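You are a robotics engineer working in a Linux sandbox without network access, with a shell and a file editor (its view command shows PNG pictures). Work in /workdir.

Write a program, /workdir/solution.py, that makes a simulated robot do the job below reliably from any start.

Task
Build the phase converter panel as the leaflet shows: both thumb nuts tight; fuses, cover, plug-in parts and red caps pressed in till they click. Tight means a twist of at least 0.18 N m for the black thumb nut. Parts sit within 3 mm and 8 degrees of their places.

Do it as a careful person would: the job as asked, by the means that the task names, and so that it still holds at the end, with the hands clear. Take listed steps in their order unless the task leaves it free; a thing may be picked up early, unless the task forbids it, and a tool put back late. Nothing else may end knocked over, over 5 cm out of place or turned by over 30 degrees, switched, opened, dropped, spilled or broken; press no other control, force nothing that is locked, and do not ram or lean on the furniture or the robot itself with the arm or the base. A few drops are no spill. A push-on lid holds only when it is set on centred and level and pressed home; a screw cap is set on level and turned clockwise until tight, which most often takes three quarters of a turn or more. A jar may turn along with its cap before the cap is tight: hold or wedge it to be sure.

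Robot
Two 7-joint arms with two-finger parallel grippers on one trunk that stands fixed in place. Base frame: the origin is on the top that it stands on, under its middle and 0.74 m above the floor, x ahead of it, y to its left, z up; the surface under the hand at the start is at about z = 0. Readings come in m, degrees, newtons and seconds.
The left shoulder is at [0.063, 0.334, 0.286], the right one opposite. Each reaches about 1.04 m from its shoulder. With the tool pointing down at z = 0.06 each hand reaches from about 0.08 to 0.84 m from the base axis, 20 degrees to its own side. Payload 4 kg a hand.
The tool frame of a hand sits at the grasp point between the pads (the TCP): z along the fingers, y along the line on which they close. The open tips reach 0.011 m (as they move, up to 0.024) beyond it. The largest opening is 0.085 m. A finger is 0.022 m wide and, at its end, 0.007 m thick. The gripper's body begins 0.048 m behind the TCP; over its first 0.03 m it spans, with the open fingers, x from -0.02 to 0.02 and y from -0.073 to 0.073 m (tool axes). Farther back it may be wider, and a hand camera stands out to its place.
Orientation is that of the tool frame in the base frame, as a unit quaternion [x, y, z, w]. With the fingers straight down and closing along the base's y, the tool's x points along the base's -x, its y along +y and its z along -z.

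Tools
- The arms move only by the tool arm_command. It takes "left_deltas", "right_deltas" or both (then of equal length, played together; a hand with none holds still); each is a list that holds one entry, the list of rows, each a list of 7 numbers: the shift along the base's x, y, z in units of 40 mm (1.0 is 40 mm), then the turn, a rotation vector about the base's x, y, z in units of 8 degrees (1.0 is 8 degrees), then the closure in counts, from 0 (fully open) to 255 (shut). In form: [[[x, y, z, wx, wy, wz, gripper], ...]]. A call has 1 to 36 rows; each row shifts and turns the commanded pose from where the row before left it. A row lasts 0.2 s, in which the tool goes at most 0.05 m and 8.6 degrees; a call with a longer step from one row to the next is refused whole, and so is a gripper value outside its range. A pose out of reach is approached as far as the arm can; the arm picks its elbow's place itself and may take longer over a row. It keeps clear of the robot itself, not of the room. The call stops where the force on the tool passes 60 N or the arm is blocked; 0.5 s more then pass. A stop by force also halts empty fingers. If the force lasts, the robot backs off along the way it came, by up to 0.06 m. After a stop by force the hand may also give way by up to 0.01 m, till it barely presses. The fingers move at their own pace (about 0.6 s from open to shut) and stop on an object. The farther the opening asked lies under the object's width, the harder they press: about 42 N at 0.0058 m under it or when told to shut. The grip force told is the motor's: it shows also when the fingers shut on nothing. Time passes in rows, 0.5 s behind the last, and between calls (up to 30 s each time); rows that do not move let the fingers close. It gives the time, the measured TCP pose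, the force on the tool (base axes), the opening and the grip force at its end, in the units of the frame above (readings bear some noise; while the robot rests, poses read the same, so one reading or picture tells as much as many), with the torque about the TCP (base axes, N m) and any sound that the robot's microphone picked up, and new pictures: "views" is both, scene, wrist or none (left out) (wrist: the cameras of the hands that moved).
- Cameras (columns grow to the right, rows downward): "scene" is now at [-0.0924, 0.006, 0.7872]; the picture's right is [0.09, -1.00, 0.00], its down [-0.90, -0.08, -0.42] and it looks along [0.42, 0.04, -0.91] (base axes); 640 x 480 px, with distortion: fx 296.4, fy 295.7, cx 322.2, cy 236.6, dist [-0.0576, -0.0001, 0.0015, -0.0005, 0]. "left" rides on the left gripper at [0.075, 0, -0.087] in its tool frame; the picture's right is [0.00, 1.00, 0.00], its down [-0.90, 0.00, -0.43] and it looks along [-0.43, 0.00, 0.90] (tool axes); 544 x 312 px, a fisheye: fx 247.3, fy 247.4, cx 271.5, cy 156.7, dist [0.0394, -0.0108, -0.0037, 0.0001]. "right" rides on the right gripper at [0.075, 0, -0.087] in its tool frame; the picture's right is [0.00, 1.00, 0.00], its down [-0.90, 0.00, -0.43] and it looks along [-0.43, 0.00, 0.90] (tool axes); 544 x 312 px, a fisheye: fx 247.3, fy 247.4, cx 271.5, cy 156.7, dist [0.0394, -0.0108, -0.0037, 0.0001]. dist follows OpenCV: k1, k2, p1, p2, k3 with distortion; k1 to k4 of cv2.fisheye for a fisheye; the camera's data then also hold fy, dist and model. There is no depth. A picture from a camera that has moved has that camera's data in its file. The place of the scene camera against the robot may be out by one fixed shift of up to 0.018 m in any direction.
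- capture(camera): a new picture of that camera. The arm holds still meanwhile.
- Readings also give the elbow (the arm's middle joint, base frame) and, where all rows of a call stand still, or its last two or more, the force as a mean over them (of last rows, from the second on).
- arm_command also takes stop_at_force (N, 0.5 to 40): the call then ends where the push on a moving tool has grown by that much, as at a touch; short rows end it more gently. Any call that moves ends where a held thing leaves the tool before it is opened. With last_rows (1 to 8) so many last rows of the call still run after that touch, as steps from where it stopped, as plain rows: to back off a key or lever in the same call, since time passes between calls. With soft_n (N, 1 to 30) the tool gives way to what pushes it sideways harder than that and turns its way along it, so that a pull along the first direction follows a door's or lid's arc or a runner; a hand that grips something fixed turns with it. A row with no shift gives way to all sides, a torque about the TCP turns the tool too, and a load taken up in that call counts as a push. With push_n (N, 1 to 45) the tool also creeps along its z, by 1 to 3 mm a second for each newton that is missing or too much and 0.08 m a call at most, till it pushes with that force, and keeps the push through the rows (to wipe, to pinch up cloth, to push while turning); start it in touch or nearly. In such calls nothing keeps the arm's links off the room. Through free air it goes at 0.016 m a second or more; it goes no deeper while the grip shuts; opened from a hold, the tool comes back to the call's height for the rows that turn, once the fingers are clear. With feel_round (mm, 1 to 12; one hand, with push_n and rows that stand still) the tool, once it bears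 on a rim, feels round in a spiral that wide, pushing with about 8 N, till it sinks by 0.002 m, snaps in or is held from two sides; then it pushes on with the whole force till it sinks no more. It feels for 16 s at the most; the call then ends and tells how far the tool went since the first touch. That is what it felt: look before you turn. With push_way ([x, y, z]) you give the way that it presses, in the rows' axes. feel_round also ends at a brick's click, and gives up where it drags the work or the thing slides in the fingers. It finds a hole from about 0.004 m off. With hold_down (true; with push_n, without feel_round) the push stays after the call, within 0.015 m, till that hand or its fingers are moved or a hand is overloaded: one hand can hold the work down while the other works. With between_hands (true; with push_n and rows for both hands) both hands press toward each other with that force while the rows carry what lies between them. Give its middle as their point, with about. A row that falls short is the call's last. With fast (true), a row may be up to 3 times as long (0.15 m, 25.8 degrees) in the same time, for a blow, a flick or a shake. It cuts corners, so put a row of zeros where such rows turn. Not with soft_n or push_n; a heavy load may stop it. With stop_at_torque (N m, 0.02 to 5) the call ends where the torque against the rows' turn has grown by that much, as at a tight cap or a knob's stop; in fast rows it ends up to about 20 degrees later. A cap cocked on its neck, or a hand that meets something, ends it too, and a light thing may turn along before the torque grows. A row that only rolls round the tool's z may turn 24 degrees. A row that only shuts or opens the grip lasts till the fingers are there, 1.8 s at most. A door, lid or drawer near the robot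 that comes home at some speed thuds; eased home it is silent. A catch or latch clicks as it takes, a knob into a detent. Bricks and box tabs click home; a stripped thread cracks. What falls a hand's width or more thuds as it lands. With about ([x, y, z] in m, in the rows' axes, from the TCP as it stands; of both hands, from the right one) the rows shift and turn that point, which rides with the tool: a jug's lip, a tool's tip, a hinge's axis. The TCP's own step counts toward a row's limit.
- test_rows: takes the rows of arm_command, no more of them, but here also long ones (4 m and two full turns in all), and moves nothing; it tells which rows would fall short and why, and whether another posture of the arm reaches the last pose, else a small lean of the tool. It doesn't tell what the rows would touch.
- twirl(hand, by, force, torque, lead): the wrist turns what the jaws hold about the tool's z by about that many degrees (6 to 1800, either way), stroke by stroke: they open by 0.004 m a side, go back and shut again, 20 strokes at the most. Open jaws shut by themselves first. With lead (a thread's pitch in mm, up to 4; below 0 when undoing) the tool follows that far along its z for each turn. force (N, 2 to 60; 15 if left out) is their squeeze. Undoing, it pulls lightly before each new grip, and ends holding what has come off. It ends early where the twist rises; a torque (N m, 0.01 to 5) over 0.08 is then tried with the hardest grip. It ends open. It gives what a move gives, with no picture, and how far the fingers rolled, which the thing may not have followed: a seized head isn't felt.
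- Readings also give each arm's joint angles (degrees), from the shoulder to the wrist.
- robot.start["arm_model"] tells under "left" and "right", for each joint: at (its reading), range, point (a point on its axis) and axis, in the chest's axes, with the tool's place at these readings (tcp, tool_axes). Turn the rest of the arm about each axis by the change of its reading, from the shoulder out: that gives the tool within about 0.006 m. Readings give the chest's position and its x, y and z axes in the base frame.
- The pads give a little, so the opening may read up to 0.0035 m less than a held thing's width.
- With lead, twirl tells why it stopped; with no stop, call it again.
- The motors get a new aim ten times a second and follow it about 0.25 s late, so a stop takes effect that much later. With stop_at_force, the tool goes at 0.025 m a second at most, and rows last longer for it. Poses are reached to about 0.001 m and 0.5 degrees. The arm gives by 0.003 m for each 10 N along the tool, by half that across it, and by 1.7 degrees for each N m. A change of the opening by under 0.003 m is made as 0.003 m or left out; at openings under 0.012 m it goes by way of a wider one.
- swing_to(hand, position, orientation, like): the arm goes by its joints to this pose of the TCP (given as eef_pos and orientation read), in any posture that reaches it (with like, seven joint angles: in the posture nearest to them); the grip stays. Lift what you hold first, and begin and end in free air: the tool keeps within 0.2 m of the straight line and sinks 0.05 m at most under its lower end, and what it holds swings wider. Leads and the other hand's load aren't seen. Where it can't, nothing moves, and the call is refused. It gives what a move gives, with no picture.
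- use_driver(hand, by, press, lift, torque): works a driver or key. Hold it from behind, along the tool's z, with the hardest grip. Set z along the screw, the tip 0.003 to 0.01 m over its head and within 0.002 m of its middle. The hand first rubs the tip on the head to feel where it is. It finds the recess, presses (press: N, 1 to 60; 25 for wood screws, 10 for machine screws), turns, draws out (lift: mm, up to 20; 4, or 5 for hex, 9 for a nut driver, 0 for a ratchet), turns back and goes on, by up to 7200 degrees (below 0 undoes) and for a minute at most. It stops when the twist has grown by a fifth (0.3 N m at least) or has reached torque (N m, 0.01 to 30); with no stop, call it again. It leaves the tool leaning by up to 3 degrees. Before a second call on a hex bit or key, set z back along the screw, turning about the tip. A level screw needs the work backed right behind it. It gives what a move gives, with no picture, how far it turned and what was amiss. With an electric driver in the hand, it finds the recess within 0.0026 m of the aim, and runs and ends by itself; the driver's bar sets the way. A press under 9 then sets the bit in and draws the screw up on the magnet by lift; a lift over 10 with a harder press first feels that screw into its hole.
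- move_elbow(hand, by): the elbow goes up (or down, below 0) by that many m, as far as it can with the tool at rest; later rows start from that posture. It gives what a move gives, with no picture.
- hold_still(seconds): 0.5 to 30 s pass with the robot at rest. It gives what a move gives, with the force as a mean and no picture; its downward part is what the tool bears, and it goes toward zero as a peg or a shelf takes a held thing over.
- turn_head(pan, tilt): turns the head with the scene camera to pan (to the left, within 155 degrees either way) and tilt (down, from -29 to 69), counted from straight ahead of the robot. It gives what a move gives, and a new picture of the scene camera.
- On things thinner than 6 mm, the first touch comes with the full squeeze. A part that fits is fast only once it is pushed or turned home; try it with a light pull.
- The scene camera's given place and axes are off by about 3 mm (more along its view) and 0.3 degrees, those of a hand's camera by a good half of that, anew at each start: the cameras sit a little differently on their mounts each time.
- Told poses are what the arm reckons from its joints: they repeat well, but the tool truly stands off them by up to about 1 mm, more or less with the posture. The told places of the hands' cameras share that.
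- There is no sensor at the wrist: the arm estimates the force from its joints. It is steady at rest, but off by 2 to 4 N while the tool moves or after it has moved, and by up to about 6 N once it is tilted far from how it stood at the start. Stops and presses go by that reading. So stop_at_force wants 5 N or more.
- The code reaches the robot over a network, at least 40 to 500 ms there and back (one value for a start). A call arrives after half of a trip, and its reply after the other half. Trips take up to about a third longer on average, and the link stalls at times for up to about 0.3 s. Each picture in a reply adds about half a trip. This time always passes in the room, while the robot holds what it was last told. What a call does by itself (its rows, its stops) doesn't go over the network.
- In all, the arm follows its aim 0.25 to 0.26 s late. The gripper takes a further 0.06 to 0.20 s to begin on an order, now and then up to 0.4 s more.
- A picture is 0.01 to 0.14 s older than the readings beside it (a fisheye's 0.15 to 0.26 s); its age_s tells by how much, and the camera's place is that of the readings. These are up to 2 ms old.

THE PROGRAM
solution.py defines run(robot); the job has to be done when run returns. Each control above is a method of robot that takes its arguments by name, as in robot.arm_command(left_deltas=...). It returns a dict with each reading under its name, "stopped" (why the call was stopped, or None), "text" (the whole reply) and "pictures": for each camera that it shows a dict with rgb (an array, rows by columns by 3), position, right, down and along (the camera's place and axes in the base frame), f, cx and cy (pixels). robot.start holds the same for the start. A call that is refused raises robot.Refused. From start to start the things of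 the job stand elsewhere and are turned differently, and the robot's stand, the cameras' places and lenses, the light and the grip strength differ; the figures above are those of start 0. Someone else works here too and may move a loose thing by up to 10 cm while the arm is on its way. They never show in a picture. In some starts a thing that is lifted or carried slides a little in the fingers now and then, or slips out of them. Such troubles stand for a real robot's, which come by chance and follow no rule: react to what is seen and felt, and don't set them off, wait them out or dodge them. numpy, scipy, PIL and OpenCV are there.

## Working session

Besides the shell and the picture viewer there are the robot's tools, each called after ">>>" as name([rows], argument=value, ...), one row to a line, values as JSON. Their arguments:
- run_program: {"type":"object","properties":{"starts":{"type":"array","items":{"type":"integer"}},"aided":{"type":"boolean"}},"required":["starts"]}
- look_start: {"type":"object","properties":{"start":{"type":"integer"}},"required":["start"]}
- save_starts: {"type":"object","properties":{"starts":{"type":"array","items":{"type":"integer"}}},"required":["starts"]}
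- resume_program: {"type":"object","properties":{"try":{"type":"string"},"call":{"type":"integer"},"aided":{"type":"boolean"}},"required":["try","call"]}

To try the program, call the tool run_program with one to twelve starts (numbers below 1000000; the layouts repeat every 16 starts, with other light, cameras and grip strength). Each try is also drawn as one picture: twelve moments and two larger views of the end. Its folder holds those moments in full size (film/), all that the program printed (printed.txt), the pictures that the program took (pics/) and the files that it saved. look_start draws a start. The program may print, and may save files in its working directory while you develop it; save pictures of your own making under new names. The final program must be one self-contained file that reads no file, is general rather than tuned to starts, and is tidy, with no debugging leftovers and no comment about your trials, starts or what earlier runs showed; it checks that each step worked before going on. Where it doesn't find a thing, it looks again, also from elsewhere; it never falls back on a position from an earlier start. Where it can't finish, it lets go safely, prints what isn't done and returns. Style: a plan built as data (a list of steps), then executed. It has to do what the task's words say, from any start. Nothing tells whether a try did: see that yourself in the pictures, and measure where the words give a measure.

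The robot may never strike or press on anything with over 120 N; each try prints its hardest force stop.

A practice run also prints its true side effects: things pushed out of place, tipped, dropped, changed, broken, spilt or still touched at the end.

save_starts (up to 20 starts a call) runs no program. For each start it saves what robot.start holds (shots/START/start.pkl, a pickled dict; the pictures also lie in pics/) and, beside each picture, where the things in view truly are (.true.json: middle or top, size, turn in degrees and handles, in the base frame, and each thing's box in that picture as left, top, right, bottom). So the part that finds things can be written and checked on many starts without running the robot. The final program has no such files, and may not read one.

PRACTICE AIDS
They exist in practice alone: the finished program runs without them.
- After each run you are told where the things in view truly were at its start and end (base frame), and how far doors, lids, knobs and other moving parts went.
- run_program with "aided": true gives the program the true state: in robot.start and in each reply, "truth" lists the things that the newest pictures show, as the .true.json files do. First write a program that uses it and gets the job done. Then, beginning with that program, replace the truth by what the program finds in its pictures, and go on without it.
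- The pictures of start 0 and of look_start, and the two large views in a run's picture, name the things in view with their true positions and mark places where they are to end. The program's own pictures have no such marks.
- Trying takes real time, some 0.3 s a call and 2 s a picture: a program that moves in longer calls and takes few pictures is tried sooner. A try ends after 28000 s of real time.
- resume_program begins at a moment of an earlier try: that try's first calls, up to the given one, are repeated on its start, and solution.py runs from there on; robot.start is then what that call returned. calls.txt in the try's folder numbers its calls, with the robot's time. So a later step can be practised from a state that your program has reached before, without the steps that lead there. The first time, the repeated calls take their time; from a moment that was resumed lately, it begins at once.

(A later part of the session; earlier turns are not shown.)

```bash
cd /workdir; cat src/f_kinematics.py src/g_find.py src/h_world.py
```

```text
# ---------------------------------------------------------------------------------------------
# The arms' geometry.  A posture is seven angles: about z, y, z, y, z, y and z from the shoulder out.
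# ---------------------------------------------------------------------------------------------

SIDES = {"left": 1, "right": -1}
JOINT_SIGNS = {"left": np.array([-1, 1, 1, 1, 1, 1, 1]), "right": np.array([1, 1, -1, 1, -1, 1, -1])}
JOINT_LOW = np.array([-175, -126, -175, 2, -175, -117, -175])
JOINT_HIGH = np.array([175, 126, 175, 145, 175, 117, 175])
UPPER_ARM, FOREARM, WRIST = 0.4208, 0.3144, 0.3095
SWIVELS = np.arange(-75, 76, 15)  # of the elbow about the line from shoulder to wrist; 0 is on top


def shoulder(side):
    return np.array([0.06, 0.33 * SIDES[side], 0.2858])


def postures(side, tool):
    """The postures that reach a pose, one for each swivel, and how far each is from its limits."""
    reach = spot(tool) - WRIST * tool[:3, 2] - shoulder(side)
    far, way = length(reach), unit(reach)
    along = np.clip((UPPER_ARM ** 2 - FOREARM ** 2 + far ** 2) / (2 * far), 0, UPPER_ARM - 1e-6)
    top, swivel = unit(Z - way * way[2]), np.radians(SWIVELS)[:, None]
    out = np.cos(swivel) * top + np.sin(swivel) * np.cross(way, top)
    upper = unit(along * way + np.sqrt(UPPER_ARM ** 2 - along ** 2) * out)
    fore, hinge = unit(reach - UPPER_ARM * upper), np.cross(out, way)
    first = np.arctan2(upper[:, 1], upper[:, 0])
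    level = np.column_stack([-np.sin(first), np.cos(first), 0 * first])
    third = np.arctan2(-np.sum(hinge * np.cross(level, upper), axis=1), np.sum(hinge * level, axis=1))
    rest = np.stack([np.cross(hinge, fore), hinge, fore], axis=1) @ tool[:3, :3] * [-1, -1, 1]
    flip = np.where(rest[:, 0, 2] < 0, -1, 1)
    angles = np.degrees(np.column_stack([
        first, np.arccos(upper[:, 2]), third, np.arccos(np.clip(np.sum(upper * fore, axis=1), -1, 1)),
        np.arctan2(flip * rest[:, 1, 2], flip * rest[:, 0, 2]),
        flip * np.arccos(np.clip(rest[:, 2, 2], -1, 1)),
        np.arctan2(flip * rest[:, 2, 1], -flip * rest[:, 2, 0])]))
    leeway = np.minimum(angles - JOINT_LOW, JOINT_HIGH - angles)
    leeway[:, 3] = np.minimum(angles[:, 3] - 14, 2 * (JOINT_HIGH[3] - angles[:, 3]))
    return angles, np.minimum(leeway.min(axis=1), np.abs(angles[:, 5]) - 6)


def arm_at(side, posture):
    """The tool's pose in a posture, and (x, y, z, radius) balls along upper arm, forearm and wrist."""
    upper = Rotation.from_euler("ZYZ", posture[:3], degrees=True).as_matrix()
    fore = upper @ turn(y=posture[3])[:3, :3]
    tool = np.eye(4)
    tool[:3, :3] = fore @ Rotation.from_euler("ZYZ", posture[4:], degrees=True).as_matrix() * [-1, -1, 1]
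    elbow = shoulder(side) + UPPER_ARM * upper[:, 2]
    wrist = elbow + FOREARM * fore[:, 2]
    tool[:3, 3] = wrist + WRIST * tool[:3, 2]
    return tool, [balls(shoulder(side), elbow, 0.065, 10), balls(elbow, wrist, 0.056, 8),
                  balls(wrist, spot(tool) - 0.17 * tool[:3, 2], 0.053, 4)]


def balls(start, end, radius, count):
    return np.column_stack([np.linspace(start, end, count), np.full(count, radius)])


def hand_balls(tool):
    """Balls that enclose a hand."""
    local = np.array([(0, 0, -150, 60), (50, 25, -150, 50), (50, -25, -150, 50), (-15, 0, -100, 55),
                      (70, 0, -97, 38), (0, 42, -50, 42), (0, -42, -50, 42), (0, 40, -8, 28),
                      (0, -40, -8, 28), (0, 0, -5, 32)]) * MM
    return np.column_stack([carry(tool, local[:, :3]), local[:, 3]])


def column_balls(side):
    foot = shoulder(side) * [1, 1, 0]
    return np.concatenate([balls(foot, foot + 0.17 * Z, 0.05, 12), balls(foot + 0.2 * Z, foot + 0.23 * Z, 0.06, 2),
                           balls(foot + 0.26 * Z, shoulder(side), 0.072, 2)])


TRUNK_BALLS = np.concatenate([
    balls([0, 0, 0], [0, 0, 0.02], 0.052, 2), balls([-0.04, 0, 0.075], [0.042, 0, 0.075], 0.04, 5),
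    balls([-0.04, 0, 0.105], [0.042, 0, 0.105], 0.04, 5), balls([-0.01, 0, 0.1], [-0.13, 0, 0.8], 0.038, 24),
    balls([-0.13, 0.04, 0.82], [-0.13, -0.04, 0.82], 0.09, 2)])


# ---------------------------------------------------------------------------------------------
# Finding things in a picture
# ---------------------------------------------------------------------------------------------

COMPASS = RING[::2, :2]
YAWS = np.arange(0, 360, 7.5)


def top_view(picture, image, frame, half_x, half_y, step):
    """An image laid onto the plane z = 0 of a frame (rows along its x), and the points of the plane."""
    grid = np.mgrid[-half_x:half_x + step / 2:step, -half_y:half_y + step / 2:step]
    points = carry(frame, np.dstack([*grid, 0 * grid[0]]))
    pixels = picture.project(points)
    return sample(image.astype(np.float32), pixels) * picture.shows(pixels), points


def find_wall(picture, colours, in_view):
    """The frame of the wall's foot: its x points into the wall, which is where wood meets the bench."""
    flat = (colours.chroma < 0.3) & (np.abs(colours.level + 0.2) < 0.4)
    votes = (cv2.medianBlur(colours.tint("wood").astype(np.uint8), 9) - 0.15 * flat) * in_view
    votes, points = top_view(picture, votes, shift(0.4), 0.7, 0.9, 0.008)
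    places, best = np.arange(0.3, 1.3, 0.004), (-np.inf, 0, 0)
    for heading in np.arange(-80, 80, 0.5):
        ahead = points.reshape(-1, 3) @ turn(z=heading)[:3, 0]
        sums = np.histogram(ahead, np.append(places, 5), weights=votes.ravel())[0]
        beyond = np.cumsum(sums[::-1])[::-1]
        best = max(best, (beyond.max(), heading, places[beyond.argmax()]))
    return turn(z=best[1]) @ shift(best[2])


def find_leaflet(picture, colours, in_view, wall):
    """The leaflet leans toward the wall; it is found by its bright lower edge."""
    step, frame = 0.004, wall @ shift(-0.2)
    paper = np.clip(colours.level, 0, 0.25) * (colours.chroma < 0.15) * in_view
    paper, points = top_view(picture, paper, frame, 0.16, 0.9, step)
    half = round(0.215 / step)
    edge = np.zeros((17, 2 * half + 17), np.float32)
    edge[:8], edge[9:] = -1, -1
    edge[9:, 8:-8] = 1
    edge[9:11] *= 3
    edge[6:8] *= 3
    answer = cv2.filter2D(paper, -1, edge, borderType=cv2.BORDER_CONSTANT)
    foot = points[np.unravel_index(answer.argmax(), answer.shape)]
    foot = shift(*foot) @ turn(z=bearing(wall[:3, 0]) - 90)
    fits = [fit_pose([picture], LEAFLET, foot @ shift(0, y) @ turn(x=LEAFLET_SLOPE), (15, 15, 0, 0, 0, 3), foot,
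                     reaches=(8, 4, 2)) for y in (-0.02, 0, 0.02)]
    return max(fits, key=lambda fit: fit.score)


def chassis_guesses(picture, colours, in_view, assembly):
    """The poses at which the pattern of the chassis, with what is on it, matches the picture best."""
    step, half = 0.004, 45
    grid = np.mgrid[-half:half + 1, -half:half + 1].reshape(2, -1).T * step
    eye = np.array([0, 0, 3.0])
    _, colour, owner = cast(assembly, eye, unit(np.column_stack([grid, 0 * grid[:, 0]]) - eye))
    shade = np.log(colour.mean(axis=1))
    pattern = np.where(owner >= 0, shade - shade[owner >= 0].mean(), 0).astype(np.float32)
    pattern = pattern.reshape(2 * half + 1, -1)
    seen, points = top_view(picture, np.clip(colours.level, -1.2, 0.2) * in_view,
                            shift(0.3, 0, 0.036), 0.6, 0.85, step)
    guesses = []
    for yaw in range(0, 360, 6):
        turned = cv2.warpAffine(pattern, cv2.getRotationMatrix2D((half, half), yaw, 1), pattern.shape)
        cover = (np.abs(turned) > 0).astype(np.float32)
        total, square = (cv2.filter2D(image, -1, cover) for image in (seen, seen ** 2))
        spread = np.sqrt(np.maximum(square - total ** 2 / cover.sum(), 0) + 0.02 * cover.sum())
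        answer = cv2.filter2D(seen, -1, turned - cover * turned.sum() / cover.sum()) / spread
        where = points[np.unravel_index(answer.argmax(), answer.shape)]
        guesses.append((answer.max(), yaw, shift(*where[:2]) @ turn(z=yaw)))
    return [pose for _, _, pose in sorted(guesses, key=lambda guess: -guess[0])[:4]]


class Blob:
    """A patch of one colour, told by how far its shadow on a floor reaches in each direction."""

    def __init__(self, picture, contour, hidden):
        self.picture, self.outline = picture, contour[:, 0].astype(float)
        self.open = hidden[contour[:, 0, 1], contour[:, 0, 0]]
        self.centre = (self.outline.min(axis=0) + self.outline.max(axis=0)) / 2
        self.area = cv2.contourArea(contour) + len(contour) / 2

    def lies_on(self, bench, hidden):
        """The share of its surroundings, where these are in view, that is bare bench."""
        ring = self.outline + 5 * unit(self.outline - self.centre)
        column, row = np.clip(np.round(ring), 0, self.picture.size - 1).astype(int).T
        return (np.sum(bench[row, column] & ~hidden[row, column]) + 1) / (np.sum(~hidden[row, column]) + 2)

    def size(self, height):
        """Its area in square metres, were it so high above the bench."""
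        return self.area * self.picture.scale_at(self.picture.on_level(self.centre, height)) ** 2

    def matches(self, kind, floor):
        """(misfit in metres, pose) for each way that a kind of part could lie here, the best first."""
        eye = spot(self.picture.pose)
        reaches = self.picture.on_level(self.outline, floor)[:, :2] @ COMPASS.T
        reach = reaches.max(axis=0)
        pixel = self.picture.scale_at(self.picture.on_level(self.centre, floor))
        cut = np.any(self.open[:, None] & (reaches > reach - 1.5 * pixel), axis=0)
        if kind.tint == "cream":  # its sides are too like the bench to count on
            cut |= COMPASS @ unit(eye - self.picture.on_level(self.centre, floor))[:2] > 0.15
        weights = np.where(cut, 0.1, 1)
        solve = np.linalg.pinv(COMPASS * weights[:, None]) * weights
        found = []
        for up in kind.ups:
            yaws = YAWS[:1] if kind.round and abs(up[2]) > 0.5 else YAWS
            mark = carry(kind.resting(up, 0, 0, 0, floor), kind.mark_points)
            turns = Rotation.from_euler("z", yaws[:, None], degrees=True).as_matrix()
            flat = (mark @ turns.transpose(0, 2, 1))[..., :2]
            zoom = (eye[2] - floor) / np.maximum(eye[2] - mark[:, 2:], 0.02)
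            places = np.tile(self.picture.on_level(self.centre, mark[:, 2].mean())[:2], (len(yaws), 1))
            for _ in range(3):
                shadow = eye[:2] + (flat + places[:, None] - eye[:2]) * zoom
                gaps = reach - (shadow @ COMPASS.T).max(axis=1)
                places = places + gaps @ solve.T / zoom.mean()
            gaps = gaps - np.clip(gaps @ weights / weights.sum(), -pixel, pixel)[:, None]
            gaps = np.where(cut & (gaps < 0), 0.15 * gaps, gaps)
            misfits = np.sqrt(np.mean(gaps ** 2, axis=1)) / zoom.mean()
            dips = (misfits <= np.roll(misfits, 1)) & (misfits <= np.roll(misfits, -1))
            found += [(misfit, kind.resting(up, *place, yaw, floor))
                      for misfit, place, yaw in zip(misfits[dips], places[dips], yaws[dips])]
        return sorted(found, key=lambda match: match[0])


def blobs(picture, mask, hidden):
    mask = cv2.morphologyEx(mask.astype(np.uint8), cv2.MORPH_OPEN, np.ones((3, 3)))
    contours = cv2.findContours(mask, cv2.RETR_EXTERNAL, cv2.CHAIN_APPROX_NONE)[0]
    near_hidden = grown(hidden, 2)
    return [Blob(picture, contour, near_hidden) for contour in contours]


# ---------------------------------------------------------------------------------------------
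# What is known of the bench
# ---------------------------------------------------------------------------------------------

CELL = 0.005
CELLS = np.dstack([*np.mgrid[-0.3:1.0:CELL, -0.9:0.9:CELL], np.zeros((260, 360))])
UNSEEN, BARE, CLUTTERED = 0, 1, 2


@dataclass(eq=False)
class Thing:
    """A loose part as far as it is known."""
    kind: Kind
    pose: np.ndarray
    blur: float  # how far off its pose may be
    guesses: tuple = ()  # the poses that its patch of colour allows
    sure: bool = False  # whether a close look has shown which way round it lies

    @property
    def middle(self):
        return carry(self.pose, self.kind.middle)


class World:
    def __init__(self):
        self.wall = self.leaflet = self.chassis = None
        self.seated = []  # (kind, pose on the chassis)
        self.loose = []
        self.mistakes = []  # (kind, place) of patches that turned out to be something else
        self.ground = np.full(CELLS.shape[:2], UNSEEN)
        self.searched = np.zeros(CELLS.shape[:2], bool)  # where even a tall part would have shown

    def assembly(self, chassis=None):
        chassis = self.chassis if chassis is None else chassis
        return [(CHASSIS, chassis)] + [(kind.body, chassis @ seat) for kind, seat in self.seated]

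    def bodies(self, without=None):
        return self.assembly() + [(thing.kind.body, thing.pose) for thing in self.loose if thing is not without]

    def all_of(self, kind):
        return [thing for thing in self.loose if thing.kind is kind]

    def on_bench(self, points):
        ahead = points @ self.wall[:3, 0]
        return (ahead > -0.11) & (ahead < length(spot(self.wall)) - 0.01) & (length(points) < 1.05)

    def see_room(self, picture):
        """Finds the wall, the leaflet and the chassis in a picture from the head."""
        in_view = ~picture.silhouette(balls=picture.balls, grow=3)
        colours = Colours(picture, in_view & (length(picture.ground - [0.25, 0, 0]) < 0.45))
        self.wall = find_wall(picture, colours, in_view)
        self.leaflet = find_leaflet(picture, colours, in_view, self.wall).pose
        seated = self.assembly(np.eye(4))
        fits = [fit_pose([picture], CHASSIS, guess, (8, 8, 10, 0, 0, 3), None, self.assembly(guess)[1:], (4, 2, 2))
                for guess in chassis_guesses(picture, colours, in_view, seated)]
        return max(fits, key=lambda fit: fit.score)

    def see(self, picture):
        """Brings the loose parts and the map of the bare bench up to date with a picture."""
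        eye = spot(picture.pose)
        slant = length(picture.ground[..., :2] - eye[:2]) / eye[2]
        outside = ~picture.shows(picture.pixels) | (slant > 1.9) | ~self.on_bench(picture.ground)
        outside |= picture.silhouette([(LEAFLET, self.leaflet), *self.assembly()], grow=3)
        hidden = outside | picture.silhouette(picture.hands, picture.balls, grow=2)
        colours = Colours(picture, ~hidden)
        found, taken, bench = [], np.zeros_like(hidden), colours.tint("bench")
        for tint, kinds in KINDS_BY_TINT.items():
            barred = (hidden if tint in ("cream", "black") else outside) | taken
            patches = blobs(picture, colours.tint(tint) & ~barred, hidden | taken)
            for blob in sorted(patches, key=lambda blob: -blob.area):
                alone = blob.lies_on(bench, hidden | taken) > (0.6 if tint == "black" else 0.25)
                thing = alone and self._named(blob, kinds, colours)
                if thing and not taken[tuple(blob.centre[::-1].astype(int))]:
                    found.append(thing)
                    taken |= picture.silhouette([(thing.kind.body, thing.pose)], grow=2)
        self._track(picture, found, colours, hidden)
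        self._map(picture, colours, hidden)

    def _named(self, blob, kinds, colours):
        """The part that a patch of colour is, or None."""
        picture, best = blob.picture, None
        for kind in kinds:
            if not 0.25 < blob.size(kind.mark[0].high) / kind.mark_size < 3.2:
                continue
            pixel = picture.scale_at(picture.on_level(blob.centre, kind.mark[0].high))
            matches = [(misfit, pose, floor > 0 if len(kind.floors) > 1 else kind.up_at(pose) is kind.ups[0])
                       for floor in kind.floors for misfit, pose in blob.matches(kind, floor)]
            bonus = 0 if len(kind.turns) == 1 else 0.7 * pixel + 0.5 * MM
            misfit, pose, _ = min(matches, key=lambda match: match[0] - bonus * match[2])
            leeway = pixel + (0.05 if kind is NUT else 0.1) * kind.radius
            if misfit < leeway and (not best or misfit / leeway < best[0]):
                guesses = tuple(pose for other, pose, _ in matches if other < misfit + pixel + 2 * MM)
                best = misfit / leeway, Thing(kind, pose, 1.5 * (misfit + pixel), guesses)
        thing = best and best[1]
        if thing and thing.kind is RUN_CAPACITOR:
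            can = picture.silhouette([(thing.kind.body[:1], thing.pose)]) & ~colours.tint("cream")
            if can.any() and colours.tint("black")[can].mean() > 0.3:
                thing.kind = START_CAPACITOR
        wrong = thing and any(kind is thing.kind and length(place - thing.middle) < 0.02
                              for kind, place in self.mistakes)
        return None if wrong else thing

    def _track(self, picture, found, colours, hidden):
        """Keeps what was known unless the picture shows it better, or shows that it is gone."""
        for old in list(self.loose):
            same = [new for new in found if new.kind.tint == old.kind.tint
                    and length(new.middle - old.middle) < 0.012 + old.blur + new.blur]
            if same:
                new = min(same, key=lambda new: length(new.middle - old.middle))
                found.remove(new)
                if new.blur < old.blur or length(new.middle - old.middle) > old.blur + 2 * new.blur:
                    old.kind, old.pose, old.blur, old.sure = new.kind, new.pose, new.blur, False
                old.guesses = new.guesses if new.kind is old.kind else ()
                continue
            due = picture.silhouette([(old.kind.mark, old.pose)])
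            nearer = [(other.kind.body, other.pose) for other in self.loose + found
                      if other is not old and other.middle[2] > old.middle[2] - 0.01]
            plain = due & ~hidden & ~picture.silhouette(nearer, grow=1)
            if plain.sum() > max(12, 0.6 * due.sum()) and colours.tint(old.kind.tint)[plain].mean() < 0.15:
                self.loose.remove(old)
        self.loose += found

    def _map(self, picture, colours, hidden):
        parts = picture.silhouette([(thing.kind.body, thing.pose) for thing in self.loose], grow=4)
        odd = cv2.medianBlur((~colours.tint("bench") & ~parts & ~hidden).astype(np.uint8), 3)
        state = np.where(hidden | parts, UNSEEN, BARE + odd).astype(np.uint8)
        seen = picture.read_at(state, CELLS)
        self.ground = np.where(seen == UNSEEN, self.ground, seen)
        self.searched |= picture.read_at(~hidden, CELLS) & picture.read_at(~hidden, CELLS + 0.08 * Z)

    def measure(self, thing, pictures):
        """Fits a part to close pictures of it in each way that it could lie; gives the best fit."""
        kind, others = thing.kind, self.bodies(thing)
        others = [(body, pose) for body, pose in others if length(spot(pose) - thing.middle) < 0.2]

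        def fitted(starts, reaches):
            return [fit_pose(pictures, kind.body, start, (5, 5, 0.3, 0, 0, 6), shift(*carry(start, kind.middle)),
                             others, reaches) for start in starts]

        fits = fitted([thing.pose, *thing.guesses], (6, 3, 2))
        if max(fit.score for fit in fits) < 0.5:
            fits += fitted([kind.resting(up, *thing.middle[:2], yaw) for up in kind.ups
                            for yaw in (YAWS[:1] if kind.round and abs(up[2]) else YAWS[::3])], (10, 5, 3, 2))
        best = max(fits, key=lambda fit: fit.evidence)
        if len(kind.turns) == 1:
            fits = fitted(kind.look_alikes(best.pose), (3, 2))
            best = max(fits, key=lambda fit: fit.evidence)
        rivals = [fit.evidence for fit in fits if angle_between(fit.pose[:3, 2], best.pose[:3, 2]) > 45]
        thing.lead = best.evidence - max(rivals, default=-np.inf)
        return best
```

```bash
cd /workdir; cat dev/lib.py dev/t5.py dev/t6.py dev/t7.py dev/exbase.py; cat dev/e3.py dev/e4.py dev/e5.py dev/e6.py
```

```text
import glob, os, sys, json, pickle
os.environ['OMP_NUM_THREADS']=os.environ['OPENBLAS_NUM_THREADS']='1'
_src=''.join(open(f).read() for f in sorted(glob.glob('/workdir/src/*.py')))
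if not os.path.exists('/workdir/dev/whole.py') or open('/workdir/dev/whole.py').read()!=_src:
    open('/workdir/dev/whole.tmp%d'%os.getpid(),'w').write(_src); os.replace('/workdir/dev/whole.tmp%d'%os.getpid(),'/workdir/dev/whole.py')
sys.dont_write_bytecode=True
from whole import *
import cam, mont
from mont import grid, save
NOM=np.eye(4); NOM[:3,:3]=Rotation.from_matrix(np.array([[0,1,0],[-0.902,0,-0.4317],[-0.4317,0,0.902]]).T).as_matrix(); NOM[:3,3]=[0.0745,0,-0.0875]
def pic(f,w=0.085):
    p=Picture(cam.load(f)); p.name=f
    if p.fisheye:
        p.tool=p.told@inverse(NOM); p.hands=[(hand_shadow(w),p.tool)]
    return p
def draw(p,body,pose,others=(),half=None,k=3,centre=None,reach=2,flip=True):
    e=Edges(p,body,pose,others)
    if half is None: M=np.array([[k,0,(k-1)/2],[0,k,(k-1)/2]],float); size=tuple(int(v*k) for v in p.size)
    else:
        u,v=p.project(spot(pose) if centre is None else centre); M=np.array([[k,0,k*(half-u)],[0,k,k*(half-v)]],float); size=(int(2*half*k),)*2
    im=cv2.warpAffine(p.rgb,M,size,flags=cv2.INTER_CUBIC).clip(0,255); im=(255*(im/255)**0.75).astype(np.uint8)
    if len(e.points):
        e.search(pose,reach); px=e.lay(pose)[0]; m=e.misses(pose)[0]
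        for q,w,r in zip(px,e.weight,m):
            c=(0,255,0) if w>0.1 and abs(r)<0.7 else (255,255,0) if w>0.1 and abs(r)<1.5 else (255,0,255)
            cv2.circle(im,tuple(np.round((M@[*q,1])*8).astype(int)),9,c,-1,cv2.LINE_AA,3)
    return np.ascontiguousarray(im[::-1,::-1]) if p.fisheye and flip else im
def logged(f):
    out=[]
    for d,tool,cp,w,tag in pickle.load(open(f,'rb')):
        p=Picture(d); p.tool=tool; p.told=p.pose=cp; p.hands=[(hand_shadow(w),tool)]; p.tag=tag; p.width=w; out.append(p)
    return out
def flat(p,pose,w,h,res=0.15):
    """the plane z=0 of a pose, x right, y up"""
    u,v=np.meshgrid(np.arange(-w/2,w/2,res),np.arange(h/2,-h/2,-res)); X=carry(pose,np.stack([u,v,0*u],-1)*MM); m=p.project(X).astype(np.float32)
    im=cv2.remap(p.rgb,m[...,0],m[...,1],cv2.INTER_CUBIC).clip(0,255); im=(255*(im/255)**0.7).astype(np.uint8)
    for x in range(-int(w//10)*5,int(w/2)+1,5):
        for y in range(-int(h//10)*5,int(h/2)+1,5): cv2.circle(im,(int((x+w/2)/res),int((h/2-y)/res)),2 if x%10==0 and y%10==0 else 1,(255,0,255) if x or y else (0,255,255),-1)
    return im

KINDOF={'run capacitor':RUN_CAPACITOR,'start capacitor':START_CAPACITOR,'brown clamp strap':STRAP,'red terminal cap':CAP,'black thumb nut':NUT,'white contactor':CONTACTOR,'blue start relay':RELAY,'green terminal block':BLOCK,'cartridge fuse':FUSE}
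def truth(s):
    T={}
    for f in glob.glob(f'/workdir/shots/{s%16}/pics/*.true.json'):
        for t in json.load(open(f))['things']: T[(t['name'],tuple(t['centre']))]=t
    return list(T.values())
def true_chassis(s):
    t=[t for t in truth(s) if 'chassis' in t['name']][0]; return shift(*t['centre'][:2])@turn(z=t['yaw'])
from lib import *
import time
def robot_balls(d):
    B=[TRUNK_BALLS]
    for h in SIDES:
        T,b=arm_at(h,np.array(d[h+'_joint angles'])*JOINT_SIGNS[h]); T[:3,3]=d[h+'_eef_pos']; B+=b+[hand_balls(T),column_balls(h)]
    return np.concatenate(B)
if __name__=='__main__':
  ims=[]
  for s in range(16):
    d=pickle.load(open(f'/workdir/shots/{s}/start.pkl','rb')); p=Picture(d['pictures']['scene']); t=time.time()
    iv=~p.silhouette(balls=robot_balls(d),grow=3)
    c=Colours(p,iv&(length(p.ground-[.25,0,0])<.45)); W=find_wall(p,c,iv); f1=find_leaflet(p,c,iv,W); Lf=f1.pose; t1=time.time()
    f0=f1
    G=chassis_guesses(p,c,iv,[(CHASSIS,np.eye(4))]); t2=time.time(); F=[fit_pose([p],CHASSIS,g,(8,8,10,0,0,3),reaches=(3,2,2)) for g in G]; f=max(F,key=lambda f:f.score); C=true_chassis(s)
    print(s,'wall',round(bearing(W[:3,0]),1),round(length(spot(W)),3),'leaflet',np.round(spot(inverse(W)@Lf),3),round(f0.score,2),round(bearing(Lf[:3,0]),1),'chassis',[round(g.score,2) for g in F],np.round((spot(f.pose)-spot(C))/MM),round(turn_between(C,f.pose)[2],1),round(t1-t,2),round(t2-t1,2),round(time.time()-t2,2))
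    m=p.silhouette([(LEAFLET,Lf),(CHASSIS,f.pose)])|((p.ground-spot(W))@W[:3,0]>0)*0>0; im=p.rgb.astype(np.uint8); im[m^grown(m,1)]=(255,0,255); m=((p.ground-spot(W))@W[:3,0]>0); im[m^grown(m,1)]=(0,255,255);im[iv^grown(iv,1)]=(0,0,255); ims.append(im[:330,60:580])
  save('/workdir/pics/a.png',grid([ims[i] for i in (0,1,5,7,12,14)],3))
from t5 import *
def show_world(p,w,k=1):
    im=cv2.resize(p.rgb,None,fx=k,fy=k,interpolation=cv2.INTER_CUBIC).clip(0,255).astype(np.uint8)
    px=p.project(CELLS[w.ground==CLUTTERED])
    for q in px[p.shows(px)]: im[int(q[1]*k),int(q[0]*k)]=(255,0,255)
    for t in w.loose:
        for pr in t.kind.body[:3]:
            cv2.polylines(im,[cv2.convexHull(np.round(((p.project(carry(t.pose,pr.hull))+.5)*k-.5)*8).astype(np.int32))],True,(0,255,255),1,cv2.LINE_AA,3)
        cv2.putText(im,t.kind.name[:7],tuple((p.project(t.middle)*k+[8,-8]).astype(int)),0,0.4,(255,255,0),1)
    return im
def compare(s,w,only=None):
    out=[]; used=set(); E=[]
    for t in truth(s):
        if t['name'] not in KINDOF: continue
        c=[x for x in w.loose if x.kind is KINDOF[t['name']] and length(x.middle-t['centre'])<.03]
        if not c:
            if only is None or (t['name'],t['centre']) in only: out.append('-'+t['name'][:9]+str(t['centre'][:2]))
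        else:
            x=min(c,key=lambda x:length(x.middle-t['centre'])); used.add(x); E.append(length(x.middle-t['centre']))
            if abs(x.middle[2]-t['centre'][2])>.003: out.append('z:'+t['name'][:9])
    out+=['+'+x.kind.name[:9]+str(np.round(x.middle[:2],2).tolist()) for x in w.loose if x not in used and x.kind is not COVER]
    return f'cover {len(w.all_of(COVER))} err {np.median(E or [0])/MM:.1f}/{np.max(E or [0])/MM:.1f} '+' '.join(out)
def start_world(s):
    d=pickle.load(open(f'/workdir/shots/{s}/start.pkl','rb')); p=Picture(d['pictures']['scene'],balls=robot_balls(d)); w=World()
    f=w.see_room(p); C=true_chassis(s); p.pose=shift(*(spot(C)-spot(f.pose)))@p.told; w.see_room(p); w.chassis=C; return d,p,w
if __name__=='__main__':
  ims=[]
  for s in range(16):
    d,p,w=start_world(s); t=time.time(); w.see(p); print(s,round(time.time()-t,2),compare(s,w)); im=show_world(p,w,2)[120:660,200:1080]
    if str(s) in sys.argv: ims.append(im)
    pickle.dump((w.wall,w.leaflet,w.chassis,p.pose),open(f'w{s}.pkl','wb'))
  if ims: save('/workdir/pics/a.png',grid(ims,2))
from t6 import *
import re
def world_for(s):
    w=World(); w.wall,w.leaflet,w.chassis,_=pickle.load(open(f'/workdir/dev/w{s%16}.pkl','rb')); return w
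sel=[('010_start8/right',[(4,COVER),(9,BLOCK),(10,BLOCK),(11,BLOCK),(12,RELAY),(13,RELAY),(14,RELAY),(15,CONTACTOR),(16,CONTACTOR),(17,CONTACTOR)]),('011_start8/right',[(0,BLOCK),(3,BLOCK),(8,RELAY),(11,RELAY)]),('012_start8/right',[(0,CONTACTOR),(1,CONTACTOR),(4,CONTACTOR)]),
('012_start8/left',[(4,RUN_CAPACITOR),(9,START_CAPACITOR),(14,RUN_CAPACITOR)]),('013_start11/left',[(4,RUN_CAPACITOR),(8,START_CAPACITOR),(12,RUN_CAPACITOR),(13,RUN_CAPACITOR),(17,STRAP),(19,STRAP)]),('014_start11/right',[(4,STRAP),(10,NUT),(16,NUT),(22,CAP)])]
ims=[]
for f,ix in sel:
    L=logged(f'/workdir/runs/{f}.pkl'); s=int(re.search(r'start(\d+)',f)[1])
    for i,k in ix:
        p=L[i]; w=world_for(s); t=time.time(); w.see(p); t1=time.time(); c=w.all_of(k); ims.append(show_world(p,w)[::-1,::-1][:,72:472])
        if not c: print(f,i,k.name,'NOT SEEN',[x.kind.name for x in w.loose]); continue
        x=min(c,key=lambda x:length(x.middle[:2]-spot(p.tool)[:2])); fit=w.measure(x,[p])
        print(f[:3],i,k.name[:9],'blur',round(x.blur/MM,1),len(x.guesses),'score %.2f w %.0f lead %.1f'%(fit.score,fit.weight,x.lead),np.round((carry(fit.pose,k.middle)-x.middle)/MM,1),'up',k.up_at(fit.pose),'z',round(bearing(fit.pose[:3,2])),'x',round(bearing(fit.pose[:3,0])),'t %.2f %.2f'%(t1-t,time.time()-t1))
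save('/workdir/pics/a.png',grid(ims,5))
import pickle
NOM=np.eye(4); NOM[:3,:3]=Rotation.from_matrix(np.array([[0,1,0],[-0.902,0,-0.4317],[-0.4317,0,0.902]]).T).as_matrix(); NOM[:3,3]=[0.075,0,-0.0875]
SIGN={'left':np.array([-1,1,1,1,1,1,1]),'right':np.array([1,1,-1,1,-1,1,-1])}
def natural(hand,T):
    S=np.array([0.06,0.33 if hand=='left' else -0.33,0.2858]); R=T[:3,:3]; W=spot(T)-0.3095*R[:,2]
    d=np.linalg.norm(W-S); n=(W-S)/d; up=np.array([0,0,1.])-n*n[2]; up/=np.linalg.norm(up)
    a=(0.4208**2-0.3144**2+d*d)/(2*d); E=S+a*n+np.sqrt(max(0,0.4208**2-a*a))*up
    t1=np.arctan2(n[1],n[0]); e=np.array([np.cos(t1),np.sin(t1),0])
    t2=np.arctan2((E-S)@e,(E-S)[2]); t4=np.arctan2((W-E)@e,(W-E)[2])%(2*np.pi)-t2
    L=Rotation.from_euler('ZY',[t1,t2+t4]).as_matrix().T@R@np.diag([-1,-1,1])
    t5,t6,t7=Rotation.from_matrix(L).as_euler('ZYZ')
    if abs(t5)>np.pi/2: t5,t6,t7=t5+np.pi,-t6,t7+np.pi
    q=np.degrees([t1,t2,0,t4,t5,t6,t7])*SIGN[hand]
    return [float(v) for v in np.clip((q+180)%360-180,-170,170)]
def G(w): return float(np.clip(255*(1-w/0.085),0,255))
r1=lambda v:np.round(v,1).tolist()
class H:
    def __init__(s,robot,hand,g=0):
        s.r=robot; s.h=hand; s.st=dict(robot.start); s.cmd=s.pose; s.g=g; s.mount=np.eye(4); s.log=[]; s.offs=[]
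    @property
    def pose(s):
        T=shift(*s.st[s.h+'_eef_pos']); T[:3,:3]=Rotation.from_quat(s.st[s.h+'_orientation']).as_matrix(); return T
    def show(s,r,tag,full=False):
        s.st.update(r); h=s.h
        if tag: print(tag,r['time'],r['stopped'],'p',r1(spot(s.pose)/MM),'d',r1((spot(s.pose)-spot(s.cmd))/MM),r1(turn_between(s.cmd,s.pose)),'w',r[h+'_width'],r[h+'_grasp_force'],'F',r[h+'_wrist_force'],'T',r[h+'_wrist_torque'],{k:v for k,v in r.items() if not k.startswith(('left','right','chest','head')) and k not in('time','text','pictures','truth','stopped')})
        elif r['stopped'] or 'heard' in r: print('!!',r['time'],r['stopped'],r.get('heard'),fl(s.pose),r[h+'_width'])
        if full: print('   ',r['text'])
        return r
    def rows(s,rows,tag='',full=False,**kw):
        r=s.show(s.r.arm_command(**{s.h+'_deltas':[[[float(x) for x in r] for r in rows]]},**kw),tag,full)
        if r['stopped'] or 'push_n' in kw: s.cmd=s.pose
        return r
    def go(s,T,g=None,tag='',step=0.04,rest=1,**kw):
        if g is not None: s.g=g
        dp=spot(T)-spot(s.cmd); dr=turn_between(s.cmd,T)
        n=int(max(1,np.ceil(length(dp)/step),np.ceil(length(dr)/8))); s.cmd=T
        return s.rows([[*(dp/n/0.04),*(dr/n/8),s.g]]*n+[[0,0,0,0,0,0,s.g]]*rest,tag,**kw)
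    def grip(s,g,tag=''): s.g=g; return s.rows([[0,0,0,0,0,0,g]],tag)
    def swing(s,T,tag=''):
        s.cmd=T
        return s.show(s.r.swing_to(hand=s.h,position=spot(T).tolist(),orientation=Rotation.from_matrix(T[:3,:3]).as_quat().tolist(),like=natural(s.h,T)),tag)
    def over(s,T,z=0.22):
        a=s.cmd.copy(); a[2,3]=max(z,a[2,3]); s.go(a); b=T.copy(); b[2,3]=max(z,b[2,3]); s.swing(b)
    def look(s,tag=''):
        r=s.rows([[0,0,0,0,0,0,s.g]],views='wrist'); p=Picture(r['pictures'][s.h]); s.st.update({k:v for k,v in r.items() if k.startswith(s.h)}); p.tool=p.told@inverse(NOM); off=spot(s.pose)-spot(p.tool); p.tool[:3,3]+=off; p.told=p.tool@NOM; p.pose=p.told@s.mount; s.offs.append(r1(off/MM)); s.log.append((r['pictures'][s.h],p.tool,p.pose,s.st[s.h+'_width'],tag)); pickle.dump(s.log,open(s.h+'.pkl','wb'))
        p.hands=[(hand_shadow(s.st[s.h+'_width']),p.tool)]; return p
    def calibrate(s,C,heads):
        S=[]
        for hd in heads:
            T=shift(*spot(C)[:2],0.21)@turn(z=hd)@shift(x=0.015)@hand_down(0); s.over(T); s.go(T); p=s.look()
            f=fit_pose([p],CHASSIS,C,(6,6,4,1,1,2),reaches=(8,4,2,2)); S.append((p.told,f.pose)); print('cal',round(f.score,2),f.count,r1(spot(f.pose)/MM),r1(turn_between(C,f.pose)))
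        s.mount,C,e=fit_mount(S,C); print('mount',r1(spot(s.mount)/MM),turn_between(np.eye(4),s.mount).round(2),'C',r1(spot(C)/MM),round(bearing(C[:3,0]),2),e)
        return C
    def probe(s,n,dz=1,limit=50,tag='  '):
        f0=s.st[s.h+'_wrist_force'][2]
        for i in range(n):
            r=s.go(shift(z=-dz*MM)@s.cmd,rest=2); print('  z',fl(s.pose)[2],'d',r1((spot(s.pose)-spot(s.cmd))/MM),'F',r[s.h+'_wrist_force'])
            if r['stopped'] or abs(r[s.h+'_wrist_force'][2]-f0)>limit: break
def fl(T): return r1(spot(T)/MM)
def run(robot):
    R=H(robot,'right',0); R.mount=shift(.0008,.0005,-.0003)@turn(.13,-.07,-.06)
    C=shift(0.3219,-0.0004,0)@turn(z=-89.54)
    print(list(robot.capture(camera='right')))
    for name,w,d,h,col,x,y,a,sx,off in (('green',20,40,28,'green',.4105,-.3011,40,125,(0,0)),('relay',34,34,46,'blue',.4984,-.0407,-116,-48,(1.5,0)),('contactor',44,54,55,'cream',.4743,-.4866,-106,-112,(0,2.5))):
        body=[Prism(Rect(w,d,cut=6),-h/2,h/2,col)]; tip=tip_reach(d*MM); print('==',name)
        P=shift(x,y,w/2000)@turn(z=a+180)@turn(y=-90)
        hd=wrapped(a+180) if abs(wrapped(a+180))<120 else a
        T=shift(x,y,max(0.004,w*MM-0.028)+tip)@hand_down(hd); R.over(T); R.go(shift(z=.05)@T,G((d+20)*MM)); R.go(T); R.grip(255,'grip'); held=inverse(T)@P
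        P=shift(.37,-.42,w/2000)@turn(z=-90)@turn(y=-90); T=P@inverse(held)
        R.over(T); R.go(shift(z=.01)@T); R.go(T,tag='put'); R.grip(G((d+20)*MM)); R.go(shift(z=.12)@T)
        k=-max(0,(38*1.414-w/2-h/2)/2); tx=max(k,10-w/2); tz=max(k,10-h/2)
        o=hand_down(-90,42); T=shift(*carry(P,[tx*MM,0,tz*MM]))@o@shift(z=-tip)
        R.swing(shift(z=.10)@T); R.go(shift(z=0.02)@T@shift(z=-.05),tag='pre'); p=R.look(name+' label')
        f=fit_pose([p],body,P,(4,4,0,0,0,4)); print('fit',f.score,fl(f.pose)); P=f.pose
        T=shift(*carry(P,[tx*MM,0,tz*MM]))@hand_down(bearing(-P[:3,2]),42)@shift(z=-tip)
        R.go(T@shift(z=-.03)); R.go(T,tag='at'); R.grip(255,'grip'); held=inverse(T)@P
        R.go(shift(z=.08)@T); R.look(name+' leaned held')
        P=shift(.37,-.42,h/2000)@turn(z=90); T=P@inverse(held)
        R.go(shift(z=.08)@T,tag='turned'); p=R.look(name+' turned')
        f=fit_pose([p],body,p.tool@held,(3,1,3,1,5,1),frame=p.tool@shift(*spot(held))); print('held',f.score,fl(held),fl(inverse(p.tool)@f.pose),r1(turn_between(held,inverse(p.tool)@f.pose)))
        R.go(shift(z=.01)@T); R.go(T,tag='put'); R.grip(G((d+20)*MM)); R.go(T@shift(z=-.06)); R.go(shift(z=.08)@R.cmd)
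        T=P@shift(z=max(0.012,h*MM-0.028)-h/2000+tip)@hand_down(180)
        R.over(T); R.go(shift(z=.06)@T); p=R.look(name+' standing'); f=fit_pose([p],body,P,(4,4,0,0,0,4)); print('fit',f.score,fl(f.pose),bearing(f.pose[:3,0])); held=inverse(T)@P; P=f.pose
        T=P@inverse(held); R.go(T); R.grip(255,'grip'); R.go(shift(z=.06)@T); p=R.look(name+' held')
        f=fit_pose([p],body,p.tool@held,(3,1,3,1,5,1),frame=p.tool@shift(*spot(held))); print('held',f.score,fl(held),fl(inverse(p.tool)@f.pose),r1(turn_between(held,inverse(p.tool)@f.pose)))
        S=C@shift((sx+off[0])*MM,(-40+off[1])*MM,0.033+h/2000)@inverse(held)
        R.over(S); R.go(shift(z=0.03)@S); R.look(name+' over'); R.go(shift(z=0.012)@S,tag='hover'); R.probe(16,2,40); R.look(name+' in')
        R.go(shift(z=0.001)@R.pose,G((d+12)*MM),'open',rest=3); R.go(shift(z=0.06)@S); R.look(name+' done')
def held_fit(R,body,held,tag):
    p=R.look(tag); f=fit_pose([p],body,p.tool@held,(3,1,3,1,5,1),frame=p.tool@shift(*spot(held))); print('held',round(f.score,2),fl(held),fl(inverse(p.tool)@f.pose),r1(turn_between(held,inverse(p.tool)@f.pose)))
def run(robot):
    R=H(robot,'right',0); R.mount=shift(.0008,.0005,-.0003)@turn(.13,-.07,-.06)
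    C=shift(0.3219,-0.0004,0)@turn(z=-89.54)
    name,w,d,h,col,x,y,a,sx,off=('contactor',44,54,55,'cream',.4743,-.4866,-106,-112,(0,3))
    body=[Prism(Rect(w,d,cut=6),-h/2,h/2,col)]; tip=tip_reach(d*MM); print('==',name)
    P=shift(x,y,w/2000)@turn(z=a+180)@turn(y=-90)
    for k in range(3):
        T=shift(*spot(P)[:2],max(0.004,w*MM-0.028)+tip)@hand_down(bearing(-P[:3,2])); R.over(T); R.go(shift(z=.05)@T,0); p=R.look('cont')
        f=max((fit_pose([p],body,shift(dx,dy)@P@turn(x=b),(9,9,0,0,0,8),reaches=(12,6,3,2)) for dx in (-.01,0,.01) for dy in (-.01,0,.01) for b in (-15,0,15)),key=lambda f:f.score); P=f.pose; print(f.score,fl(P),bearing(P[:3,2]))
        T=shift(*spot(P)[:2],max(0.004,w*MM-0.028)+tip)@hand_down(bearing(-P[:3,2])); R.go(shift(z=.05)@T); R.go(T); R.grip(255,'grip'); held=inverse(T)@P
        r=R.go(shift(z=.18)@T,tag='lift',full=k==0)
        if r['right_width']>0.04: break
    P=shift(.37,-.42,w/2000)@turn(z=-90)@turn(y=-90); T=P@inverse(held)
    R.over(T); R.go(shift(z=.01)@T); R.go(T,tag='put'); R.grip(G((d+20)*MM)); R.go(shift(z=.12)@T)
    k=-max(0,(38*1.414-w/2-h/2)/2); tx=max(k,10-w/2); tz=max(k,10-h/2)
    o=hand_down(-90,42); T=shift(*carry(P,[tx*MM,0,tz*MM]))@o@shift(z=-tip)
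    R.swing(shift(z=.10)@T); R.go(shift(z=0.02)@T@shift(z=-.05),tag='pre'); p=R.look(name+' label')
    f=fit_pose([p],body,P,(4,4,0,0,0,4)); print('fit',f.score,fl(f.pose)); P=f.pose
    T=shift(*carry(P,[tx*MM,0,tz*MM]))@hand_down(bearing(-P[:3,2]),42)@shift(z=-tip)
    R.go(T@shift(z=-.03)); R.go(T,tag='at'); R.grip(255,'grip'); held=inverse(T)@P
    R.go(shift(z=.08)@T); R.look(name+' leaned held')
    P=shift(.37,-.42,h/2000)@turn(z=90); T=P@inverse(held)
    R.go(shift(z=.08)@T,tag='turned'); held_fit(R,body,held,'turned')
    R.go(shift(z=.01)@T); R.go(T,tag='put'); R.grip(G((d+20)*MM)); R.go(T@shift(z=-.06)); R.go(shift(z=.08)@R.cmd)
    T=P@shift(z=max(0.012,h*MM-0.028)-h/2000+tip)@hand_down(180)
    R.over(T); R.go(shift(z=.06)@T); p=R.look(name+' standing'); f=fit_pose([p],body,P,(4,4,0,0,0,4)); print('fit',f.score,fl(f.pose),bearing(f.pose[:3,0])); held=inverse(T)@P; P=f.pose
    T=P@inverse(held); R.go(T); R.grip(255,'grip'); R.go(shift(z=.06)@T); held_fit(R,body,held,'held')
    S=C@shift((sx+off[0])*MM,(-40+off[1])*MM,0.033+h/2000)@inverse(held)
    R.over(S); R.go(shift(z=0.03)@S); R.look(name+' over'); R.go(shift(z=0.012)@S,tag='hover'); R.probe(8,2,12)
    R.rows([[0,0,0,0,0,0,255]]*2,'feel',push_n=40,feel_round=4,full=True); R.look(name+' in')
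    R.go(shift(z=0.001)@R.pose,G((d+12)*MM),'open',rest=3); R.go(shift(z=0.06)@S); R.look(name+' done')
    R.over(shift(0.3,-0.5,0.25)@hand_down(-45)); print(R.offs)
    L=H(robot,'left',0); L.st.update(R.st); L.cmd=L.pose
    C=L.calibrate(C,(60,-20,-100,-180))
    for col,x,y,sx,off in (('steel',.539,.387,-52,0),('black',.512,.197,0,1.5),('steel',.347,.442,52,0)):
        body=[Prism(Circle(20),0,67,col),Prism(Circle(11),67,86.5,'cream')]; print('== cap',col)
        T=shift(x,y,0.043+tip_reach(.04))@hand_down(-60); L.over(T); L.go(shift(z=.08)@T,0); p=L.look(col)
        f=fit_pose([p],body,shift(x,y,0),(5,5,0,0,0,0)); print('fit',f.score,fl(f.pose)); P=f.pose@turn(z=-89.5); held=inverse(T)@shift(x,y,0)@turn(z=-60+90)@turn(z=-90)
        T=shift(*spot(P)[:2],T[2,3])@hand_down(-60); L.go(T,G(.065)); L.grip(255,'grip'); held=inverse(T)@shift(*spot(P))@turn(z=-60); L.go(shift(z=.13)@T); held_fit(L,body,held,'held')
        S=C@shift((sx+off)*MM,0.046,0.030)@inverse(held)
        L.over(S); L.go(shift(z=0.03)@S); L.look('over'); L.go(shift(z=0.016)@S,tag='hover'); L.probe(12,2,10); L.look('in')
        L.go(shift(z=0.000)@L.pose,G(.055),'open',rest=3); L.go(shift(z=0.08)@S); L.look('done')
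    print(L.offs)
def held_fit(R,body,held,tag):
    p=R.look(tag); f=fit_pose([p],body,p.tool@held,(3,1,3,1,5,1),frame=p.tool@shift(*spot(held))); print('held',round(f.score,2),fl(held),fl(inverse(p.tool)@f.pose),r1(turn_between(held,inverse(p.tool)@f.pose))); return inverse(p.tool)@f.pose
def pick(L,name,body,x,y,z,w,hd,dx=0,yaw=None,lift=0.13):
    for k in range(4):
        T=shift(x,y,z+tip_reach(w))@hand_down(hd); L.over(T); L.go(shift(z=.08)@T,0); p=L.look(name)
        t=min((t for t in L.st['truth'] if name in t['name'] and t['centre'][2]<0.05),key=lambda t:np.hypot(t['centre'][0]-x,t['centre'][1]-y))
        if t['tilt']>5: print('tilted',t); return None
        if np.hypot(t['centre'][0]-x,t['centre'][1]-y)>0.01: x,y=t['centre'][:2]; print('moved'); continue
        f=fit_pose([p],body,shift(*t['centre'][:2],0)@turn(z=hd if yaw is None else t['yaw']),(5,5,0,0,0,0 if yaw is None else 3)); print('fit',name,round(f.score,2),fl(f.pose),t['centre']); P=f.pose
        T=P@shift(dx,0,z+tip_reach(w))@hand_down(0); L.go(shift(z=.05)@T); L.go(T,G(w+.025)); L.grip(255,'grip'); held=inverse(T)@P; r=L.go(shift(z=lift)@T,step=0.02)
        if r[L.h+'_width']>0.01: return held
def run(robot):
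    C=shift(0.252,-0.062,0)@turn(z=-90)
    R=H(robot,'right',0); R.swing(shift(0.3,-0.55,0.3)@hand_down(-45))
    L=H(robot,'left',0)
    C=L.calibrate(C,(60,-20,-100,-180))
    for name,col,x,y,sx,off in (('run cap','steel',.387,.22,-52,0),('start cap','black',.325,.292,0,2),('run cap','steel',.425,.043,52,0)):
        body=[Prism(Circle(20),0,67,col),Prism(Circle(11),67,86.5,'cream')]
        held=pick(L,name,body,x,y,0.043,.04,-60)
        if held is None: continue
        L.look('held'); S=C@shift((sx+off)*MM,0.046,0.030)@inverse(held)
        L.over(S); L.go(shift(z=0.03)@S); L.look('over'); L.go(shift(z=0.016)@S,tag='hover')
        if off: L.probe(12,2,10)
        else: L.go(shift(z=-0.004)@S,tag='down',stop_at_force=8)
        L.go(L.pose,G(.055),'open',rest=3); L.go(shift(z=0.08)@S); L.look('done')
    strap=[Prism(Rect(236,36),12,20,'brown',[Circle(11.7,x) for x in (-52,0,52)]+[Circle(3.5,x) for x in (-104,104)])]
    held=pick(L,'strap',strap,.191,.254,0.006,.036,-68,dx=0.026,yaw=1,lift=0.08); h2=held_fit(L,strap,held,'strap held')
    S=C@shift(0,0.046,0.097-0.012)@inverse(held); L.over(S); L.go(shift(z=0.04)@S); L.look('over'); L.go(shift(z=0.024)@S,tag='hover'); L.probe(16,2,12); L.look('in')
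    L.go(L.pose,G(.05),'open',rest=3); L.go(shift(z=0.08)@S); L.look('done')
    nut=[Prism(Circle(13),0,16,'black',[Circle(3)])]
    for x,y,sx,off in ((.386,-.086,-104,0),(.37,-.245,104,1.5)):
        held=pick(L,'nut',nut,x,y,0.003,.026,-90); held_fit(L,nut,held,'nut')
        S=C@shift((sx+off)*MM,0.046,0.105)@inverse(held); L.over(S); L.go(shift(z=0.04)@S); L.look('over'); L.go(shift(z=0.011)@S,tag='hover'); L.probe(12,1,6); L.look('on')
        for k in range(3):
            r=L.show(robot.twirl(hand='left',by=1800,force=25,torque=0.25,lead=1.0),'twirl'); L.cmd=L.pose; L.g=G(r['left_width'])
            print(r['text'].split('head pan')[-1])
            if r['stopped']: break
        L.look('nut'); L.go(shift(z=0.06)@L.cmd); L.look('done')
def held_fit(R,body,held,tag):
    p=R.look(tag); f=fit_pose([p],body,p.tool@held,(3,1,3,1,5,1),frame=p.tool@shift(*spot(held))); print('held',round(f.score,2),fl(held),fl(inverse(p.tool)@f.pose),r1(turn_between(held,inverse(p.tool)@f.pose))); return inverse(p.tool)@f.pose
def pick(L,name,body,x,y,z,w,hd,dx=0,yaw=None,lift=0.13):
    for k in range(4):
        T=shift(x,y,z+tip_reach(w))@hand_down(hd); L.over(T); L.go(shift(z=.08)@T,0); p=L.look(name)
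        t=min((t for t in L.st['truth'] if name in t['name'] and t['centre'][2]<0.05),key=lambda t:np.hypot(t['centre'][0]-x,t['centre'][1]-y))
        if t['tilt']>5: print('tilted',t); return None
        if np.hypot(t['centre'][0]-x,t['centre'][1]-y)>0.01: x,y=t['centre'][:2]; print('moved'); continue
        f=fit_pose([p],body,shift(*t['centre'][:2],0)@turn(z=hd if yaw is None else t['yaw']+180),(5,5,0,0,0,0 if yaw is None else 3)); print('fit',name,round(f.score,2),fl(f.pose),t['centre']); P=f.pose
        T=P@shift(dx,0,z+tip_reach(w))@hand_down(0); L.go(shift(z=.05)@T); L.go(T,G(w+.025)); L.grip(255,'grip'); held=inverse(T)@P; r=L.go(shift(z=lift)@T,step=0.02)
        if r[L.h+'_width']>0.01: return held
def run(robot):
    C=shift(0.2514,-0.0616,0)@turn(z=-90.39)
    L=H(robot,'left',0); L.over(shift(0.3,0.62,0.3)@hand_down(45))
    L=H(robot,'right',0); C=L.calibrate(C,(-60,20,100,180))
    strap=[Prism(Rect(236,36),12,20,'brown',[Circle(11.7,x) for x in (-52,0,52)]+[Circle(3.5,x) for x in (-104,104)])]
    held=pick(L,'strap',strap,.191,.254,0.006,.036,112,dx=-0.026,yaw=1,lift=0.08); h2=held_fit(L,strap,held,'strap held')
    S=C@shift(0,0.046,0.097-0.012)@turn(z=180)@inverse(held); L.over(S); L.go(shift(z=0.04)@S); L.look('over'); L.go(shift(z=0.024)@S,tag='hover'); L.probe(16,2,12); L.look('in')
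    L.go(L.pose,G(.05),'open',rest=3); L.go(shift(z=0.08)@S); L.look('done')
    nut=[Prism(Circle(13),0,16,'black',[Circle(3)])]
    for x,y,sx,off in ((.386,-.086,-104,0),(.37,-.245,104,1.5)):
        held=pick(L,'nut',nut,x,y,0.003,.026,0); held_fit(L,nut,held,'nut')
        S=C@shift((sx+off)*MM,0.046,0.105)@turn(z=180)@inverse(held); L.over(S); L.go(shift(z=0.04)@S); L.look('over'); L.go(shift(z=0.011)@S,tag='hover'); L.probe(12,1,6); L.look('on')
        for k in range(3):
            r=L.show(robot.twirl(hand='right',by=1800,force=25,torque=0.25,lead=1.0),'twirl'); L.cmd=L.pose; L.g=G(r['right_width'])
            print(r['text'].split('head pan')[-1])
            if r['stopped']: break
        L.look('nut'); L.go(shift(z=0.06)@L.cmd); L.look('done')
    cap=[Prism(Circle(14.7),0,17,'red')]
    for x,y,sx,off in ((.3,.145,-52,0),(.405,.312,0,1.5),(.424,.419,52,0)):
        if x>.4 and L.h=='right': L.over(shift(0.3,-0.55,0.3)@hand_down(-45)); st=L.st; L=H(robot,'left',0); L.st=st; L.cmd=L.pose; L.mount=shift(.0007,-.0005,-.0008)@turn(-.01,.2,.09)
        hd=90 if L.h=='right' else -90
        held=pick(L,'red',cap,x,y,0.003,.03,hd); held_fit(L,cap,held,'cap')
        S=C@shift((sx+off)*MM,0.046,0.105)@turn(z=hd+90)@inverse(held); L.over(S); L.go(shift(z=0.04)@S); L.look('over'); L.go(shift(z=0.016)@S,tag='hover'); L.probe(20,2,40); L.look('on')
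        L.go(L.pose,G(.045),'open',rest=3); L.go(shift(z=0.08)@S); L.look('done')
```

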